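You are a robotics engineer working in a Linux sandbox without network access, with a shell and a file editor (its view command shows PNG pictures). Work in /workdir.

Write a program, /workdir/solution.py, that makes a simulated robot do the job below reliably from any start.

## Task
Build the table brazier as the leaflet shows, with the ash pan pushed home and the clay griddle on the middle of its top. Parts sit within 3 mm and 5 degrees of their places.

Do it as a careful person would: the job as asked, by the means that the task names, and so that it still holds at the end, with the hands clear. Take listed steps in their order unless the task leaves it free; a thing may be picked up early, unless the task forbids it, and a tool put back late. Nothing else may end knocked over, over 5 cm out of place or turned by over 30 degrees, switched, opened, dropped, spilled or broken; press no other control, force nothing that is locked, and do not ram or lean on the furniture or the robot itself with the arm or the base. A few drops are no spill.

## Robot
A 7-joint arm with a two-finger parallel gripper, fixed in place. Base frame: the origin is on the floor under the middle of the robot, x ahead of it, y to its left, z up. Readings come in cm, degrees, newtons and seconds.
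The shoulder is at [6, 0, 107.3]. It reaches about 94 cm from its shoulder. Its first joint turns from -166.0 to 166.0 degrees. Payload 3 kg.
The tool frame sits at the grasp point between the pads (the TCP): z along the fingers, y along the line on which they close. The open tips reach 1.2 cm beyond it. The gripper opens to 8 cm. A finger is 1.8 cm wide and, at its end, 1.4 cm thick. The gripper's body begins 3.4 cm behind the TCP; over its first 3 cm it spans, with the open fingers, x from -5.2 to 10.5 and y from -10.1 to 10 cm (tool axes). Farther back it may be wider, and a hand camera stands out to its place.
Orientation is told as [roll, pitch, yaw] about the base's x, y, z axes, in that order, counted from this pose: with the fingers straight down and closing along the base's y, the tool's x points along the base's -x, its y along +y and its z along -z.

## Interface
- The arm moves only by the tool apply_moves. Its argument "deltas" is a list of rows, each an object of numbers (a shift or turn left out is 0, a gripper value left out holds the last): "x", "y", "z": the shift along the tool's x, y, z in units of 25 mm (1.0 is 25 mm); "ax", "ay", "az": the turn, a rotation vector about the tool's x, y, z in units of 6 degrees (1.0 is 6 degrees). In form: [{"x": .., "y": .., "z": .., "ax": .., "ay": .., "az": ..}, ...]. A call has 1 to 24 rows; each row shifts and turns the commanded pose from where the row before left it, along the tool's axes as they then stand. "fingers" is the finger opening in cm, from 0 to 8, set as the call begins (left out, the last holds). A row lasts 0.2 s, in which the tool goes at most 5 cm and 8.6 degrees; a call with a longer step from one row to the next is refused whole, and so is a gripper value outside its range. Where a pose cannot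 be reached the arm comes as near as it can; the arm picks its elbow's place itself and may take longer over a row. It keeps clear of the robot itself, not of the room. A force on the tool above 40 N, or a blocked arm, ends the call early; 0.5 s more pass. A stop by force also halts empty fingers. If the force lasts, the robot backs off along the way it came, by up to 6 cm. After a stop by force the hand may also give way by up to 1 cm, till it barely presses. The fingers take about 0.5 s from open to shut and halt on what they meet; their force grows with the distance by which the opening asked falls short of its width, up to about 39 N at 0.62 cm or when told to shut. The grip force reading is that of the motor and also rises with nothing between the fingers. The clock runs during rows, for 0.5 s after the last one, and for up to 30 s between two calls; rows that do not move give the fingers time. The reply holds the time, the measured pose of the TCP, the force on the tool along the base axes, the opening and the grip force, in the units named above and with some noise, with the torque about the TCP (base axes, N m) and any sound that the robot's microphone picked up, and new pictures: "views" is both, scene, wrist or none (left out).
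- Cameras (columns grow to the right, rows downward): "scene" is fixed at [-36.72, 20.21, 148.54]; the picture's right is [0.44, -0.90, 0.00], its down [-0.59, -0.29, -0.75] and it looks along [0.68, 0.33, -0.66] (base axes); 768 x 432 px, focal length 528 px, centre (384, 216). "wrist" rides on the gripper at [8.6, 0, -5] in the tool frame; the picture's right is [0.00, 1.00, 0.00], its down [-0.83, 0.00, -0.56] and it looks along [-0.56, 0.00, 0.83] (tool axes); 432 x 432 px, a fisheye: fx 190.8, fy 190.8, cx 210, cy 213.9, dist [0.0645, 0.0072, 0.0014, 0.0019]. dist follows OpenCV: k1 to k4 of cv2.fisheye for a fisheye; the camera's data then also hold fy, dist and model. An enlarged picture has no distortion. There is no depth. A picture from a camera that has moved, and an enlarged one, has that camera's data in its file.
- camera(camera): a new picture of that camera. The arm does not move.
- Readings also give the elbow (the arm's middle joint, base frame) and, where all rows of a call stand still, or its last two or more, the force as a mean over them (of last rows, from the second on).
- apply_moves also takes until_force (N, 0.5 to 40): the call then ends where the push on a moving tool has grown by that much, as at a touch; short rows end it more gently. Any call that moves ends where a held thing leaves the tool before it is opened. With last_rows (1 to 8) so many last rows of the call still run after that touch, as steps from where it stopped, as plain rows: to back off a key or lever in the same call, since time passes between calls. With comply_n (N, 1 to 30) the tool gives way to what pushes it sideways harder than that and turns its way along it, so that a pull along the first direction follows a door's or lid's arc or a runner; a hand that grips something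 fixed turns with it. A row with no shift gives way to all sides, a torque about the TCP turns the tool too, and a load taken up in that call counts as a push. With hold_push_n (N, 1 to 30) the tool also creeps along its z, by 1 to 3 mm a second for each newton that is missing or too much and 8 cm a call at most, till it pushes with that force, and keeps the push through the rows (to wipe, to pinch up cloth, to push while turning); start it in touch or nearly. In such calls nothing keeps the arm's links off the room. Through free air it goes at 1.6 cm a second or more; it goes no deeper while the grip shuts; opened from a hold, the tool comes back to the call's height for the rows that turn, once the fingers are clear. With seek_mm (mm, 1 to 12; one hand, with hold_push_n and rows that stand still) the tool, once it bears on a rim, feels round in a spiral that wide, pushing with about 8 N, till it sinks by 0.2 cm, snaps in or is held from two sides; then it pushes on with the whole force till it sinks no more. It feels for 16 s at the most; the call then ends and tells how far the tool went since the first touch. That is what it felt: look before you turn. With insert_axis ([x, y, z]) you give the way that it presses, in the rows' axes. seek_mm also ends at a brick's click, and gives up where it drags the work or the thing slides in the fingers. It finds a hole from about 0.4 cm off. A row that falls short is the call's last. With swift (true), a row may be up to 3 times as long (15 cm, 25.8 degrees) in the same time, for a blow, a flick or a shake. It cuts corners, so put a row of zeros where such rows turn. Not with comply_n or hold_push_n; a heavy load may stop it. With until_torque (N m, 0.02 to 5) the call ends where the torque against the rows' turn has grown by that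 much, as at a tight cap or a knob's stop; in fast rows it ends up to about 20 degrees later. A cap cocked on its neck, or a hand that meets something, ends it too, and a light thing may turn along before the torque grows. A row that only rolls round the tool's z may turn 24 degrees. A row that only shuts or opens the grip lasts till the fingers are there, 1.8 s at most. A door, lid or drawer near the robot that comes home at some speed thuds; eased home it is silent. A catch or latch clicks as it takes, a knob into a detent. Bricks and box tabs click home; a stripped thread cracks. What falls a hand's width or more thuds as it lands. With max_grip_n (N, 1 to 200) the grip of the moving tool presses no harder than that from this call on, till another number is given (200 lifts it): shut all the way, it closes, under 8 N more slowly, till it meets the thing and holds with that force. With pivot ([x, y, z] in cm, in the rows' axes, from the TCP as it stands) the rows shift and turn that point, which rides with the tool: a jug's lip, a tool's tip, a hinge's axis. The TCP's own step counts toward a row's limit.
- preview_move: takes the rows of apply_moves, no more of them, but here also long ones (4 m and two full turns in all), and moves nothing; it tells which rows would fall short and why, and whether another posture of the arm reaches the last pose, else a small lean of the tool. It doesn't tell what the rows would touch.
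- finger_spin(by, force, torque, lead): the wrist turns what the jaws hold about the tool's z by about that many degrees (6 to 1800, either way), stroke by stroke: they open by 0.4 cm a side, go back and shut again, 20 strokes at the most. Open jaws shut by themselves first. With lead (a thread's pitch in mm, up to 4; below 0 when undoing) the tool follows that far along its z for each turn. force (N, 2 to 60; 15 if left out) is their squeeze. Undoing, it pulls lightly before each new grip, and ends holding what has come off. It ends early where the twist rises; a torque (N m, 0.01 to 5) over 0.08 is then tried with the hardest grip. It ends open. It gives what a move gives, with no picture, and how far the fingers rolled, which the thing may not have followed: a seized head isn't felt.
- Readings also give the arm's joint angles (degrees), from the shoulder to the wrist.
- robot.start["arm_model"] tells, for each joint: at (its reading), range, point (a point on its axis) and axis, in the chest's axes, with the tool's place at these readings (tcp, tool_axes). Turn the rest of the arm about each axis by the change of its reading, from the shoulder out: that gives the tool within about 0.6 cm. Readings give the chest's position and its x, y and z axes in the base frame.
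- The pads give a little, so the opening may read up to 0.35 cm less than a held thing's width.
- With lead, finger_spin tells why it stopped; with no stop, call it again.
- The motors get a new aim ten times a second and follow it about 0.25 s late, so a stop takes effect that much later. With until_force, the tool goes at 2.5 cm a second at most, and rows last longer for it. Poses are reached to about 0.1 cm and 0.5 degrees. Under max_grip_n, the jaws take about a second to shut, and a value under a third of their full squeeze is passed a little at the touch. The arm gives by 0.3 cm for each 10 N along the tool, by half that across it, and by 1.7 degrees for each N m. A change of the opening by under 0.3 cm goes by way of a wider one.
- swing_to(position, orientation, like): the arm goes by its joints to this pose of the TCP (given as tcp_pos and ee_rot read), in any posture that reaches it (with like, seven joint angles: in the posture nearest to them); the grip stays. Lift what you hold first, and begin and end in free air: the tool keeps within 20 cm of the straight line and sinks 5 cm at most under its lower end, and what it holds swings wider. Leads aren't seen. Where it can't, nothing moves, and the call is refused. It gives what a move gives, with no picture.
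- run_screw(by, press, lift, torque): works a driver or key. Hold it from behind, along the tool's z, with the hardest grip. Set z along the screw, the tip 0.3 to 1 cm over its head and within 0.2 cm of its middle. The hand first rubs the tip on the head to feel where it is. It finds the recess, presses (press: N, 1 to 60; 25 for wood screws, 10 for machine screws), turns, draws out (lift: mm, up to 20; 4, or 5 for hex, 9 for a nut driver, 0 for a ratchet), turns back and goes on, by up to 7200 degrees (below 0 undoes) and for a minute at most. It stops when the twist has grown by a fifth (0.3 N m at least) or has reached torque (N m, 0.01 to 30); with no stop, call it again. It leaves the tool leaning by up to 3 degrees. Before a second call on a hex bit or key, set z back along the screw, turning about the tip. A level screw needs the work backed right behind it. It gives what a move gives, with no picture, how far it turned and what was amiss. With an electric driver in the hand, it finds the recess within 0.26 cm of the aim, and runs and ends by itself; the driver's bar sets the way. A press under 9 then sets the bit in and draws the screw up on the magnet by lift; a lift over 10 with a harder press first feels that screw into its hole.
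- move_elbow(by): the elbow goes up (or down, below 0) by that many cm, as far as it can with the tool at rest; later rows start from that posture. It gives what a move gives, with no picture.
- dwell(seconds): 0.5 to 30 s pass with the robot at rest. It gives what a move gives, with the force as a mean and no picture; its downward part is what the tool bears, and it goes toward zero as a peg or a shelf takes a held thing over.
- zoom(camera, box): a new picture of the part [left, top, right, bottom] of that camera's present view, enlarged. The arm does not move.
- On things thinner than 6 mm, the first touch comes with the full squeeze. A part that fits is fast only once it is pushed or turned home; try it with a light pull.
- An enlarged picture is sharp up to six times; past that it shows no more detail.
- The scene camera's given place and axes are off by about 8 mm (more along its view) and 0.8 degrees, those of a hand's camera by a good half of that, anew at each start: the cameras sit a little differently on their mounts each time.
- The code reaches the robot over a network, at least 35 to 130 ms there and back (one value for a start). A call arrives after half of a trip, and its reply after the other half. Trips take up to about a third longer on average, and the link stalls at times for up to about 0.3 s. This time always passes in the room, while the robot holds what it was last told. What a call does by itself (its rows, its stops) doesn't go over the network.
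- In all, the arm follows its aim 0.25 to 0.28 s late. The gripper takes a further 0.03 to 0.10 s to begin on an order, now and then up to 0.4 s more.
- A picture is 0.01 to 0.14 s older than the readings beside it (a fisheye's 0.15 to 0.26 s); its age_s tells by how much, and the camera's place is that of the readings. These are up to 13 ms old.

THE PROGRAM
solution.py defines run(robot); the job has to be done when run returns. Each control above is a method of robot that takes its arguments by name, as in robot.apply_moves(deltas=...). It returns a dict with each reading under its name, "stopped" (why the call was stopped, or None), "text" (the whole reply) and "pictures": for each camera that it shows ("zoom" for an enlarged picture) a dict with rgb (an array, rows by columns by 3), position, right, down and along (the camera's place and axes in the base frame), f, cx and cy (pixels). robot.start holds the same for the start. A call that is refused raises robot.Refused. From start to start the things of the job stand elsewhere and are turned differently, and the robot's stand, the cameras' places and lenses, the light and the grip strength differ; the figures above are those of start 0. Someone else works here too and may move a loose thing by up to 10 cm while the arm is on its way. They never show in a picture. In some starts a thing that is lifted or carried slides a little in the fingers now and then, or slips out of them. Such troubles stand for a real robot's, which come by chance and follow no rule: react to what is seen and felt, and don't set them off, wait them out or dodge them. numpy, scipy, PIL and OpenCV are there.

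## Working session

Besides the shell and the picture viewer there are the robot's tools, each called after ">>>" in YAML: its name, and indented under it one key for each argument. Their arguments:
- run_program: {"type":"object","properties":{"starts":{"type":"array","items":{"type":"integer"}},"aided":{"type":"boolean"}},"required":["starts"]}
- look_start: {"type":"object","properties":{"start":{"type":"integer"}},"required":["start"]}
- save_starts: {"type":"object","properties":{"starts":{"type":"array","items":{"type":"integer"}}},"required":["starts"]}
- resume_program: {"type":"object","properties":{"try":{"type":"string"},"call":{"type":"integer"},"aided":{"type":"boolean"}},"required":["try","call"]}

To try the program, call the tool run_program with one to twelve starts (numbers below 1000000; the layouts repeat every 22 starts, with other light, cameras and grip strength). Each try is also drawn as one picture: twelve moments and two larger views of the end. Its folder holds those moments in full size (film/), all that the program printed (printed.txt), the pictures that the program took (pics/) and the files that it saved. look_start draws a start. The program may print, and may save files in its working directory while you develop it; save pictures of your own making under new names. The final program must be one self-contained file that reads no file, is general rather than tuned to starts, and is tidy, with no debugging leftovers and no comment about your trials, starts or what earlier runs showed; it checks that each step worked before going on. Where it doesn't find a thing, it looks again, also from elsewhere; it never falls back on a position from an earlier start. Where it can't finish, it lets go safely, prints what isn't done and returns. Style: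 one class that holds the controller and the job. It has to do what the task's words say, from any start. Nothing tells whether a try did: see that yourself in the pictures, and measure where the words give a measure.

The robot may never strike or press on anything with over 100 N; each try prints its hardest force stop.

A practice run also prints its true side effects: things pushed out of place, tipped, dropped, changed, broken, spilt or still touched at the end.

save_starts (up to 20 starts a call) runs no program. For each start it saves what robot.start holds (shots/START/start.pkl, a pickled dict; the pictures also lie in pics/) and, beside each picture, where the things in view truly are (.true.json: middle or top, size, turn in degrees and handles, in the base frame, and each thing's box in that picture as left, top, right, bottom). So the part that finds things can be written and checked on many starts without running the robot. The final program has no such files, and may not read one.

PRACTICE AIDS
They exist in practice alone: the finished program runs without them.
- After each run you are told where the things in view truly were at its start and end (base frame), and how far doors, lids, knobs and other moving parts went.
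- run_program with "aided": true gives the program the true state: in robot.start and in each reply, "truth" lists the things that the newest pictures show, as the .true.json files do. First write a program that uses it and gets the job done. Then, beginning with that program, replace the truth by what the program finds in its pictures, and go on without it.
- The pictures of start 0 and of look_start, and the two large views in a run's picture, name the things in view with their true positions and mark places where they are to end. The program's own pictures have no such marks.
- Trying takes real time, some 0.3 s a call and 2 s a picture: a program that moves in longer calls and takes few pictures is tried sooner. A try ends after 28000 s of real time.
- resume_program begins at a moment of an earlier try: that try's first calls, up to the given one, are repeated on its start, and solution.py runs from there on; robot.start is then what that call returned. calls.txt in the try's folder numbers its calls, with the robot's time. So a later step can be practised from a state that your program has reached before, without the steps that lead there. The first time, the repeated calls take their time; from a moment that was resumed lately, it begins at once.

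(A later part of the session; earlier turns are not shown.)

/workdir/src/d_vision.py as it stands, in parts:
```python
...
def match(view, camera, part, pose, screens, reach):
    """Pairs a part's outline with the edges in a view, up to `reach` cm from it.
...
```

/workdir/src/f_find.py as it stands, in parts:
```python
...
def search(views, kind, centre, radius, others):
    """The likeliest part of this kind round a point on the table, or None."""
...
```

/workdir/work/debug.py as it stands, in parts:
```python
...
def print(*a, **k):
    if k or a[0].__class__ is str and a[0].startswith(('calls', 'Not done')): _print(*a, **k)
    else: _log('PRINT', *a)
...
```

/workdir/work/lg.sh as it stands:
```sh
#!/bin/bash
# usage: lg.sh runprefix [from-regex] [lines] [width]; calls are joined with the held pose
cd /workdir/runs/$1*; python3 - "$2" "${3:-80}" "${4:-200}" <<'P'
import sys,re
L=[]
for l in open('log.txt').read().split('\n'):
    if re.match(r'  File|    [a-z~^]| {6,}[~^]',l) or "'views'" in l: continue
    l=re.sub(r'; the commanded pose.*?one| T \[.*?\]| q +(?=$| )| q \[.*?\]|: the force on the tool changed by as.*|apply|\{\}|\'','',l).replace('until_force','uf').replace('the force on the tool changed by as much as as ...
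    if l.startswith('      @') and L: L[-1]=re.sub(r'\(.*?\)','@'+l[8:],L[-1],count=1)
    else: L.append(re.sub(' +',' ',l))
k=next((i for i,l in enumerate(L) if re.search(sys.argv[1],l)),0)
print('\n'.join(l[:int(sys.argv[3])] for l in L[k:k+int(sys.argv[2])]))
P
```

```bash
cd /workdir/work; cat > dr.sh <<'E'
#!/bin/bash
# story of a run from its first drop on
for p in "$@"; do for d in /workdir/runs/$p*; do echo "== $(basename $d) $(head -1 $d/printed.txt | cut -c1-30)"; python3 - $d ${W:-900} <<'P'
import sys,re
out=[];n=0;on=False
def R(s): 
    m=re.search(r'\((.*?) \| (.*?)\)',s); return '(%s|%s)'%(' '.join('%.1f'%float(x) for x in m[1].split()),' '.join('%.0f'%float(x) for x in m[2].split())) if m else ''
for l in open(sys.argv[1]+'/log.txt'):
    m=re.match(r' +#(\d+)',l)
    if m: n=int(m[1])
    if l.startswith(('DROP','AGAIN')) or 'left the tool' in l: on=True
    if not on: continue
    if l.startswith('DROP'): out.append('DROP '+l[5:9]+R(l))
    elif l.startswith('AGAIN'): out.append('A%d'%n)
    elif l.startswith('INSTALL'): out.append('| '+l[8:12])
    elif l.startswith('FOUND'): out.append('F'+(re.search(r'\d\.\d\d',l)[0]+R(l)+'f'*('fallen True' in l)+'p'*('placed True' in l) if '(' in l else '-'))
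    elif l.startswith('TAKE'): out.append('T%d'%n+R(l)+'sc'+l.split('scoop ')[1].split()[0])
    elif l.startswith('SLIDE'): out.append(('shove' if 'shove' in l else 'slide')+re.search(r'\[.*\]',l)[0].replace('  ',' '))
    elif l.startswith('SIGHT'): out.append('s')
    elif l.startswith('REMEASURE') and 'False' in l: out.append('lost')
    elif l.startswith('RAISE') and 'forced' not in l: out.append('<%d %s>'%(n,re.sub('the |pierced |handle |draught |wall','',l[9:].strip())))
    elif re.match(r'\w*Error|\w*Refused',l): out.append(l.strip()[:200])
    if m and re.search('above 40|blocked',l): out.append('!%d'%n)
print(' '.join(out)[:int(sys.argv[2])])
P
done; done
E
chmod +x dr.sh; W=700 ./dr.sh 037
```

```text
== 037_start200 recovered pierced wall 0
DROP pier(18.6 -9.7 10.2|-0 -0 -4) A34 F0.89(18.8 -10.0 0.8|-0 0 176) T42(0.0 -0.0 8.4|0 -0 180)sc0 s
== 037_start201 Not done: pierced wall, handle
DROP pier(18.5 -8.2 12.2|0 -0 176) A37 lost F0.67(18.6 -5.8 9.9|-145 0 -4)f lost lost lost <60 locate  is not where it was> A62 lost F-
== 037_start202 recovered pierced wall 0
DROP pier(19.5 -8.3 7.4|0 -0 -180) A33 F0.86(19.9 -8.7 0.8|-0 0 -180) T41(-0.1 0.0 8.6|0 -10 0)sc0 s
== 037_start203 recovered handle wall 2
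DROP hand(-2.0 3.7 13.9|18 -8 62) A87 F0.93(1.1 3.4 5.4|90 -35 0)f T98(-0.0 1.6 7.4|-0 60 90)sc46 <104 take hand met something on way to > T110(-0.0 1.6 7.4|-0 60 90)sc46 s s
== 037_start204 Not done: draught wall, ash pa
<120 travel  slipped out of fingers> A121 F0.93(25.3 6.4 1.9|89 -7 -69) T127(-0.0 1.6 7.4|-0 60 90)sc38 s s s s | drau T183(-0.0 0.0 6.7|0 -0 0)sc0 DROP drau(17.6 -10.3 4.5|0 -0 174) A195 F0.89(17.8 -10.3 2.4|-91 -0 -5)f T206(2.5 -1.5 6.0|90 0 -0)sc0 s T226(2.4 0.0 8.3|0 -0 0)sc60 <240 take fingers did not get > A241 lost F0.89(27.4 -5.9 2.5|-90 0 36)f T250(2.4 -0.0 8.3|0 -0 180)sc60 <264 take fingers did not get > A265 F0.88(27.5 -6.3 2.4|90 -0 -145)f T275(-2.4 -0.0 8.3|0 -0 180)sc60 <289 take fingers did not get > A290 F0.89(27.6 -6.9 2.5|-91 0 33)f slide[-7.7 2.1 -0. ] T315(2.4 -0.0 8.3|0 -0 180)sc60 <330 take fingers did not get > A331 F0.89(20.1 -5.2 2.4|90 -0 -149)f T342(-2.5 0.0 8.6|0
== 037_start205 recovered handle wall 2
DROP hand(20.2 14.6 16.2|60 -3 -42) A96 F0.93(16.8 11.3 2.4|105 -0 -36) slide[ 4. -0. 0.] T114(-0.0 1.7 7.4|-0 60 90)sc62 s s
== 037_start206 Not done: pierced wall, handle
A76 F-
== 037_start207 recovered handle wall 1
DROP hand(17.4 -3.1 13.7|2 0 -2) A60 F0.91(17.0 -4.0 4.8|107 -0 -0) T68(0.0 1.6 7.4|-0 -60 -90)sc30 <76 glide  slipped out of fingers> A77 F0.89(16.4 6.4 2.3|105 0 156) T83(0.0 1.6 7.4|-0 -60 -90)sc30 <91 glide  slipped out of fingers> A92 F0.89(17.3 7.6 2.4|105 0 157) T98(0.0 1.6 7.4|-0 -60 -90)sc38 s s s
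== 037_start208 recovered handle wall 1
DROP hand(17.8 -2.9 5.0|2 0 10) A60 F0.88(17.6 -2.9 1.8|15 0 11)f T71(0.0 -0.0 8.3|0 -0 180)sc15 s s
== 037_start209 Not done: pierced wall, handle
A130 F0.77(17.8 -11.3 2.0|25 0 178)f shove[-4.5 0.2 -0. ] T155(2.3 0.0 8.6|0 25 180)sc0 <162 take fingers did not get > T168(4.7 -0.0 8.3|0 -0 180)sc0 <175 take fingers did not get > T181(4.7 0.0 8.3|0 -0 0)sc0 <188 take fingers did not get > T195(2.3 0.0 8.6|0 25 180)sc30 <209 take fingers did not get > A210 lost lost lost F0.57(19.5 -12.9 0.8|0 -0 -180) <218 advance hand cannot get at > lost <231 advance hand cannot get at > <235 advance hand cannot get at > <239 advance hand cannot get at > <243 advance hand cannot get at > <247 advance hand cannot get at > <251 advance hand cannot get at > <255 advance hand cannot get at >
```

```bash
cd /workdir/work; ./lg.sh 037_start206 'TAKE' 70 135 | grep -v BASE | tail -n +9 | cut -c1-135 | head -48; ./lg.sh 037_start206 'FOUND' 8 150
```

```text
 #29 t86.5 23 (20.49 -8.40 18.21 | 0.3 9.7 12.2) F [-0.4, -0.7, -0.3] w 2.82 0.0 
REMEASURE pierced wall True (18.70 -8.81 0.80 | -0.0 -0.0 2.3) change (0.53 0.04 0.00 | 0.1 0.0 -0.0) err [ 0.6 0.1 -0. ] tilt 0/0 d004
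TAKE pierced wall (0.00 -0.00 8.45 | 0.0 -0.0 180.0) open 1.3 scoop 0 short 0.0
 #32 t95.5 23 {fingers: 1.3} (18.82 -8.82 15.19 | -0.1 -0.1 -177.7) F [-0.4, 0.9, -1.1] w 1.34 0.2 
REMEASURE pierced wall False (18.70 -8.81 0.80 | -0.0 -0.0 2.3) change (0.00 0.00 0.00 | 0.0 0.0 0.0) err [ 0.6 0.1 -0. ] tilt 0/0 d005
RAISE in take the pierced wall is no longer where it was
PRINT the pierced wall is no longer where it was
 #35 t99.2 6 {uf: 10, fingers: 2.84} (18.75 -8.79 19.14 | -0.1 -0.1 -177.4) F [0.7, 0.2, 0.8] w 2.84 0.1
ROUND call 35
 #36 t104.9 23 (17.82 -9.06 18.48 | -0.3 -5.3 11.4) F [0.0, -0.4, -0.3] w 2.84 0.1 
REMEASURE pierced wall False (18.70 -8.81 0.80 | -0.0 -0.0 2.3) change (0.00 0.00 0.00 | 0.0 0.0 0.0) err [ 0.6 0.1 -0. ] tilt 0/0 d006
 #39 t112.6 17 (17.12 -7.19 18.10 | -0.1 9.8 132.2) F [-0.2, 0.9, -0.2] w 2.84 0.1 
REMEASURE pierced wall True (18.14 -8.85 0.80 | -0.1 0.0 2.3) change (-0.56 -0.02 0.00 | -0.1 0.0 0.0) err [-0. 0.1 -0. ] tilt 0/0 d007
TAKE pierced wall (0.00 -0.00 8.45 | 0.0 -0.0 180.0) open 1.3 scoop 0 short 0.0
 #42 t120.2 8 {fingers: 1.3} (18.09 -8.89 15.35 | 0.3 -0.1 -177.4) F [0.0, -0.1, 1.0] w 1.32 0.1 
REMEASURE pierced wall False (18.14 -8.85 0.80 | -0.1 0.0 2.3) change (-0.00 0.00 0.00 | 0.0 0.0 -0.0) err [-0. 0.1 -0. ] tilt 0/0 d008
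RAISE in take the pierced wall is no longer where it was
PRINT the pierced wall is no longer where it was
 #45 t123.9 5 {uf: 10, fingers: 2.82} (18.21 -8.90 19.32 | 0.2 -0.1 -177.5) F [-0.2, 0.0, 0.5] w 2.84 0.1
ROUND call 45
 #46 t129.6 23 (20.58 -8.41 18.21 | -0.3 10.0 12.2) F [0.3, 0.1, 0.1] w 2.84 0.0 
REMEASURE pierced wall True (18.69 -8.82 0.80 | -0.0 0.0 2.4) change (0.55 0.01 0.00 | 0.1 -0.0 0.0) err [ 0.5 0.1 -0. ] tilt 0/0 d009_
TAKE pierced wall (0.00 -0.00 8.45 | 0.0 -0.0 180.0) open 1.3 scoop 0 short 0.0
 #49 t139.0 23 {fingers: 1.3} (18.70 -8.89 15.24 | -0.2 -0.2 -177.6) F [-0.1, -0.1, -0.4] w 1.32 0.1 
REMEASURE pierced wall True (19.23 -8.78 0.80 | 0.1 0.0 2.4) change (0.54 0.02 0.00 | 0.1 -0.0 0.0) err [ 1.1 0.2 -0. ] tilt 0/0 d010_r
 #52 t142.4 3 {uf: 6} (19.21 -8.80 11.80 | 0.1 0.2 -177.3) F [-0.8, 0.5, 0.7] w 1.32 0.0
 #53 t144.7 7 {uf: 5} (19.19 -8.94 9.26 | 0.1 0.2 -177.3) F [-0.2, -0.4, -0.4] w 1.32 0.0 
 #54 t146.3 4 {fingers: 0.0} (19.19 -8.95 9.29 | 0.1 0.2 -177.3) F [-0.22, 0.15, 0.5] w 0.22 42.0
 #55 t148.4 7 {uf: 15} @(19.21 -8.97 3.71 | -0.1 0.0 2.6) F [-0.6, 0.2, -2.7] w 0.2 41.7 
 #56 t152.6 16 (0.08 6.76 21.02 | -0.4 -0.1 179.8) F [2.5, -0.3, 3.7] w 0.2 42.1 
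SIGHT pierced wall base (0.05 0.06 -0.01 | 0.0 -0.0 -0.1) item (-1.53 6.85 11.55 | 0.4 4.3 -0.3) from grip (-0.94 -0.02 0.98 | -0.1 -4.
 #60 t157.5 3 {uf: 6} @(-0.04 6.45 10.98 | -0.4 -0.5 0.3) F [0.0, -0.3, -2.1] w 0.2 42.3
 #61 t158.3 1 {uf: 6} @(0.06 6.59 11.35 | -0.0 0.1 -0.1) F [0.3, 0.0, -1.2] w 0.2 42.2
 #62 t159.7 14 {uf: 3} @(0.07 6.57 11.20 | -0.0 0.1 0.0) F [0.2, -0.5, -1.0] w 0.2 42.2 STOP 4
 #63 t160.6 1 @(0.05 6.59 11.99 | 0.1 0.1 0.0) F [-0.2, -0.4, -1.5] w 0.2 41.6
SIGHT pierced wall base (-0.05 -0.01 0.01 | -0.0 -0.0 0.0) item (-0.79 6.65 12.04 | 0.1 5.4 0.1) from grip (-0.99 -0.01 0.93 | 0.0 -9.5
 #67 t165.8 4 {uf: 6} @(0.03 6.62 11.35 | 0.1 0.1 -0.0) F [0.5, 0.3, -1.8] w 0.2 42.5
 #68 t169.3 14 {uf: 3} @(0.10 6.59 10.34 | 0.1 0.2 -0.0) F [-0.4, 0.2, -2.1] w 0.2 42.3 
 #69 t171.3 7 {uf: 4} @(0.10 6.61 9.34 | 0.1 0.2 -0.0) F [0.0, 0.3, -2.0] w 0.2 41.7 
 #70 t176.1 18 {uf: 6} @(0.16 6.68 2.22 | 0.1 0.2 -0.1) F [-1.0, -1.1, -2.2] w 0.2 42.1 STOP 18
 #71 t177.5 4 {comply_n: 1.5} (1.04 6.51 11.81 | -0.1 9.2 -180.0) F [-2.22, 0.63, -2.48] w 0.2 42.5
 #72 t178.8 10 {uf: 4} @(0.16 6.66 2.20 | 0.1 0.2 -0.0) F [-2.8, 0.4, -1.7] w 0.2 42.2 STOP 3
 #73 t180.1 9 {uf: 4} @(0.17 6.68 2.20 | 0.1 0.2 -0.1) F [-0.9, -0.5, -1.4] w 0.2 42.2 STOP 3
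 #74 t181.1 9 {uf: 4} @(0.17 6.68 2.23 | 0.1 0.2 -0.1) F [-1.4, -0.4, -2.1] w 0.2 42.2 STOP 2
 #75 t182.6 3 {fingers: 1.3} (1.12 6.58 11.70 | -0.1 9.3 179.9) F [-0.03, -0.07, -0.35] w 1.28 0.0
 #76 t185.6 5 {uf: 10} (0.95 6.45 17.47 | -0.1 9.3 179.9) F [0.2, 0.3, -0.2] w 1.28 0.1
AGAIN call 76
 #77 t189.6 16 (1.74 10.49 23.27 | -0.2 19.9 66.6) F [-0.7, 0.1, -0.4] w 1.28 0.0 
FOUND d017_again
ROUND call 88
 #89 t261.4 13 (19.86 1.92 22.56 | -0.1 10.1 3.7) F [0.5, 0.3, -0.1] w 1.28 0.0 
 #91 t264.4 7 (26.43 2.27 25.23 | -0.1 -5.1 44.5) F [0.0, 0.1, -0.5] w 1.28 0.1 
 #93 t267.7 8 (20.21 0.64 23.11 | -0.1 2.9 95.0) F [-0.2, -0.1, -0.6] w 1.28 0.1 
SPOT d018_spot missing [pierced wall] 
 base 0.84 (-0.00 0.00 0.00 | 0.0 0.0 0.0) 
 leaflet 0.00 (2.85 20.30 0.60 | 60.4 0.1 0.2) 
```

```bash
cd /workdir; wc -l src/*; cat src/a_head* src/b_shape* src/c_parts*
```

```text
    76 src/a_head.py
    69 src/b_shape.py
   116 src/c_parts.py
   316 src/d_vision.py
   111 src/e_arm.py
   251 src/f_find.py
   221 src/g_plan.py
   167 src/h_move.py
   236 src/i_look.py
   112 src/j_plan.py
   182 src/k_handle.py
   101 src/l_job.py
  1958 total
"""Builds the table brazier.

Every part is found by fitting its shape to the hand camera's pictures, once on the
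table and once more in the fingers, and is then brought home under force control.
Lengths are in cm, angles in degrees, poses are 4 x 4 matrices in the robot's frame.
"""
from itertools import compress, product
from types import SimpleNamespace as Record

import cv2
import numpy as np
from numpy.linalg import inv as inverse
from scipy import ndimage
from scipy.spatial import KDTree
from scipy.spatial.transform import Rotation

X, Y, Z = np.eye(3)


# ---------------------------------------------------------------- poses

def shift(x=0.0, y=0.0, z=0.0):
    pose = np.eye(4)
    pose[:3, 3] = x, y, z
    return pose


def turn(axis, degrees):
    pose = np.eye(4)
    pose[:3, :3] = cv2.Rodrigues(np.radians(degrees) * np.asarray(axis, float))[0]
    return pose


def nudge(step):
    """The pose of a shift (cm) and a rotation vector (radians)."""
    pose = shift(*step[:3])
    pose[:3, :3] = cv2.Rodrigues(np.array(step[3:], float))[0]
    return pose


def carry(pose, points):
    return np.asarray(points, float) @ pose[:3, :3].T + pose[:3, 3]


def rotation_vector(matrix):
    return Rotation.from_matrix(matrix[:3, :3]).as_rotvec()


def gap(a, b):
    """Distance and angle between two poses."""
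    between = inverse(a) @ b
    return np.linalg.norm(between[:3, 3]), np.degrees(np.linalg.norm(rotation_vector(between)))


def aside(a, b):
    """How far the one pose is from lying straight above the other; a turn counts at 6 cm from its axis."""
    return np.linalg.norm(a[:2, 3] - b[:2, 3]) + gap(a, b)[1] / 10


def heading(vector):
    return np.degrees(np.arctan2(vector[1], vector[0]))


def slant(vector):
    """Angle between a unit vector and straight up."""
    return np.degrees(np.arccos(np.clip(vector[2], -1, 1)))


def wrap(degrees):
    return (degrees + 180) % 360 - 180


def unit(vector):
    return vector / np.maximum(np.linalg.norm(vector, axis=-1, keepdims=True), 1e-9)


# ---------------------------------------------------------------- shapes

ANY, BLUE, RED, CLAY, IRON, METAL, PAPER, SHINE, GREY, BROWN = range(10)


def rectangle(x0, x1, y0, y1):
    return [(x0, y0), (x1, y0), (x1, y1), (x0, y1)]


def circle(x, y, radius, sides=16):
    angles = np.arange(sides) * 2 * np.pi / sides
    return np.c_[x + radius * np.cos(angles), y + radius * np.sin(angles)]


def prism(outline, low, high, tint, place=np.eye(4), holes=(), ends=(0, 1), blocks=None):
    """An outline (anticlockwise) drawn out along z: its edges, and boxes that fill it.

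    An edge is its two ends and the normals of its two faces. `ends` tells which of the
    lower and upper rims stand free.
    """
    edges = []
    for ring in [np.array(outline, float)] + [np.array(hole, float)[::-1] for hole in holes]:
        along = unit(np.roll(ring, -1, 0) - ring)
        outward = np.c_[along[:, 1], -along[:, 0], np.zeros(len(ring))]
        for i, corner in enumerate(ring):
            following = ring[(i + 1) % len(ring)]
            for end in ends:
                height = high if end else low
                edges.append([(*corner, height), (*following, height), outward[i], Z if end else -Z])
            if np.cross(outward[i - 1], outward[i])[2] > 0 and high - low > 0.5:
                edges.append([(*corner, low), (*corner, high), outward[i - 1], outward[i]])
    edges = np.array(edges, float) @ place[:3, :3].T
    edges[:, :2] += place[:3, 3]
    if blocks is None:
        (x0, y0), (x1, y1) = np.min(outline, 0), np.max(outline, 0)
        blocks = [(x0, x1, y0, y1)]
    corners = [carry(place, [(x0, y0, low), (x1, y1, high)]) for x0, x1, y0, y1 in blocks]
    return Record(edges=edges, tint=tint, boxes=[(c.min(0), c.max(0)) for c in corners])


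def block(x0, x1, y0, y1, z0, z1, tint, **options):
    return prism(rectangle(x0, x1, y0, y1), z0, z1, tint, **options)


def shape(*solids, spacing=0.3):
    """A part: points along its edges, to fit to pictures, and boxes, to hide things and to avoid."""
    rows, tints, owners = [], [], []
    for number, solid in enumerate(solids):
        for start, end, first, second in solid.edges:
            count = max(1, int(round(np.linalg.norm(end - start) / spacing)))
            for fraction in (np.arange(count) + 0.5) / count:
                rows.append([start + fraction * (end - start), unit(end - start), first, second])
            tints += [solid.tint] * count
            owners += [number] * count
    rows = np.array(rows)
    return Record(points=rows[:, 0], tangents=rows[:, 1], first=rows[:, 2], second=rows[:, 3],
                  tints=np.array(tints), owners=np.array(owners),
                  boxes=np.array([box for solid in solids for box in solid.boxes]),
                  box_owners=np.array([n for n, solid in enumerate(solids) for _ in solid.boxes]))


def joined(part, other, place):
    """The shape of a part with another one set square on it."""
    moved = Record(points=carry(place, other.points), boxes=np.sort(carry(place, other.boxes), 1), tints=other.tints,
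                   owners=other.owners + part.owners.max() + 1, box_owners=other.box_owners + part.owners.max() + 1,
                   **{name: getattr(other, name) @ place[:3, :3].T for name in ("tangents", "first", "second")})
    return Record(**{name: np.concatenate([values, getattr(moved, name)]) for name, values in vars(part).items()})


# ---------------------------------------------------------------- the kit

FLOOR, POST_TOP, PIN_TOP = 1.8, 10.9, 11.9     # heights on the base, from the table
GROOVE = 6.6                                   # from the base's middle to a wall's plane
WALL_HEIGHT, LEDGE = 9.0, 3.8                  # from a wall's lower edge
SHEET = 0.12                                   # half a wall's thickness
HANDLE_OUT, HANDLE_UP = 1.7, 6.8
RACK_FLOOR, RACK_TOP, RACK_SLOTS = 0.8, 2.2, (-6.0, -2.75, 0.45, 5.05)
FRAME_HEIGHT = 2.1
UPRIGHT = turn(X, 90)
QUARTERS = [turn(Z, angle) for angle in (0, 90, 180, 270)]


def fourfold(corner):
    return [tuple(carry(quarter, (*point, 0))[:2]) for quarter in QUARTERS for point in corner]


def rounded_square(half, radius):
    return fourfold(circle(half - radius, half - radius, radius, 8)[:3])


def base_shape():
    """Origin on the table amid the posts; the apron points along -y."""
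    plate = rounded_square(7.8, 0.8)
    plate[9:9] = [(-5, -7.8), (-5, -10.5), (5, -10.5), (5, -7.8)]
    solids = [prism(plate, 1.2, FLOOR - 0.02, IRON, blocks=[(-7.8, 7.8, -7.8, 7.8), (-5, 5, -10.5, -7.8)])]
    for quarter in QUARTERS:
        solids += [block(5.8, 7.39, 5.8, 7.39, FLOOR, POST_TOP - 0.01, IRON, place=quarter, ends=(1,)),
                   prism(circle(6.95, 6.95, 0.3, 12), POST_TOP, PIN_TOP - 0.12, ANY, place=quarter, ends=(1,))]
    return shape(*solids)


def wall_shape(tint, notch=False, handle=False):
    """Origin amid the lower edge, z up, y towards the outside. Bare steel mirrors, so its top edge shines."""
    plate = [(6, 0), (6.3, 0.6), (6.3, WALL_HEIGHT), (-6.3, WALL_HEIGHT), (-6.3, 0.6), (-6, 0)]
    blocks = None
    if notch:
        plate += [(-4.3, 0), (-4.3, 3), (4.3, 3), (4.3, 0)]
        blocks = [(-6.3, 6.3, 3, WALL_HEIGHT), (-6.3, -4.3, 0, 3), (4.3, 6.3, 0, 3)]
    solids = [prism(plate, -SHEET, SHEET, tint, place=UPRIGHT, blocks=blocks)]
    if tint == ANY:
        solids.append(block(-6.3, 6.3, -SHEET, SHEET, WALL_HEIGHT + 0.002, WALL_HEIGHT + 0.004, SHINE))
    if handle:
        rod = circle(0, 0, 0.17, 12)
        solids += [block(-4, 4, -1.5, -0.1, LEDGE - 0.25, LEDGE, tint),
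                   prism(rod, -2.1, 2.1, METAL, place=shift(0, HANDLE_OUT, HANDLE_UP) @ turn(Y, 90), ends=())]
        solids += [prism(rod, 0.1, 1.3, METAL, place=shift(x, 0, HANDLE_UP) @ turn(X, -90), ends=())
                   for x in (-2.5, 2.5)]
    return shape(*solids)


def corner_shape(tint):
    """The short edges across a wall's corners: all that tells how it sits when it is seen edge on."""
    def across(z, faces, shade):
        edges = [[(side * 6.3, y, z), (side * 6.3, y + 0.01, z), *(unit(np.array(pair, float)) * (side, 1, 1))]
                 for side in (1, -1) for y in np.linspace(-0.03, 0.02, 8) for pair in faces]
        return Record(edges=np.array(edges), tint=shade, boxes=[(4 * Z, 4 * Z)])
    return shape(across(WALL_HEIGHT, [(X, Z), (X, -Z)], ANY), across(0.6, [(5 * X + Z, 2 * X - Z)], tint))


def pan_shape():
    """Origin under the middle of the front plate's back; the tray lies along +y."""
    return shape(block(-3.98, 3.98, 0, 12.03, 0, 2.32, METAL), block(-4.8, 4.8, -0.22, 0, 0, 3.4, RED),
                 block(-0.65, 0.65, -2.72, -0.22, 0.5, 2.48, BROWN))


def grate_shape():
    """The fin stands along x."""
    slots = [rectangle(x - 0.4, x + 0.4, y, y + 4.2) for x in np.arange(-3, 4) * 1.5 for y in (-5, 0.8)]
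    return shape(prism(fourfold([(6.3, 5.65), (5.65, 5.65), (5.65, 6.3)]), 0, 0.4, IRON, holes=slots),
                 block(-1.3, 1.3, -0.48, 0.48, 0.4, 3, IRON, ends=(1,)), spacing=0.4)


def frame_shape():
    holes = [rounded_square(5.2, 0.3)] + [circle(x, y, 0.4, 12) for x, y in fourfold([(6.95, 6.95)])]
    bands = [(-7.8, 7.8, 5.2, 7.8), (-7.8, 7.8, -7.8, -5.2), (5.2, 7.8, -5.2, 5.2), (-7.8, -5.2, -5.2, 5.2)]
    return shape(prism(rounded_square(7.8, 0.5), 0, 0.3, RED, holes=holes, blocks=bands),
                 *[block(5.32, 7.68, -0.28, 0.28, 0.3, FRAME_HEIGHT - 0.03, RED, place=quarter, ends=(1,))
                   for quarter in QUARTERS])


def griddle_shape():
    """The lugs stand on the x axis."""
    dish = [(-x, x, -y, y) for x, y in ((8.0, 2.1), (7.1, 4.2), (5.8, 5.8), (4.2, 7.1), (2.1, 8.0))]
    rim = prism(circle(0, 0, 8.3, 90), 1.25, 1.28, CLAY, blocks=dish)
    rim.boxes.append(((-5.2, -5.2, 0), (5.2, 5.2, 1.2)))
    return shape(rim, *[block(7.25, 8.1, -1.5, 1.5, 1.3, 2.95, CLAY, place=half, ends=(1,)) for half in QUARTERS[::2]])


def rack_shape():
    ribs = [block(-7.46, 7.46, y + side - 0.28, y + side + 0.28, RACK_FLOOR, RACK_TOP, ANY, ends=(1,))
            for y in RACK_SLOTS for side in (-0.48, 0.48)]
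    return shape(block(-7.5, 7.5, -8, 8, 0, RACK_FLOOR, ANY), *ribs, spacing=0.6)


def leaflet_shape():
    """Origin amid the lower edge; the board lies in the x-y plane and faces +z."""
    return shape(block(-21, 21, 0, 30, -0.3, 0, PAPER), spacing=1.0)


def table_shape():
    """Origin on the front edge, which alone is drawn; y points inwards."""
    front = Record(edges=np.array([[(-45, 0, 0), (45, 0, 0), -Y, Z]], float), tint=ANY, boxes=[((-99, 0, -75), (99, 199, 0))])
    return shape(front, spacing=1.0)


SHAPES = {"base": base_shape(), "pierced wall": wall_shape(ANY), "handle wall": wall_shape(BLUE, handle=True),
          "draught wall": wall_shape(RED, notch=True), "ash pan": pan_shape(), "grate": grate_shape(),
          "pot frame": frame_shape(), "griddle": griddle_shape(), "rack": rack_shape(),
          "leaflet": leaflet_shape(), "table": table_shape()}
FALLEN = {**SHAPES, "pierced wall": wall_shape(METAL)}
HOLES = np.array([(1.4 * column, 0, z) for z in (5.5, 7.0) for column in range(-3, 4)])
VENTS = shape(*[prism(circle(x, z, 0.28, 8)[::-1], -SHEET, SHEET, ANY, place=UPRIGHT) for x, _, z in HOLES])
LEAFLET = shift(3, 20.3, 0.45) @ turn(X, 60.6)      # where it leans, seen from the base
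```

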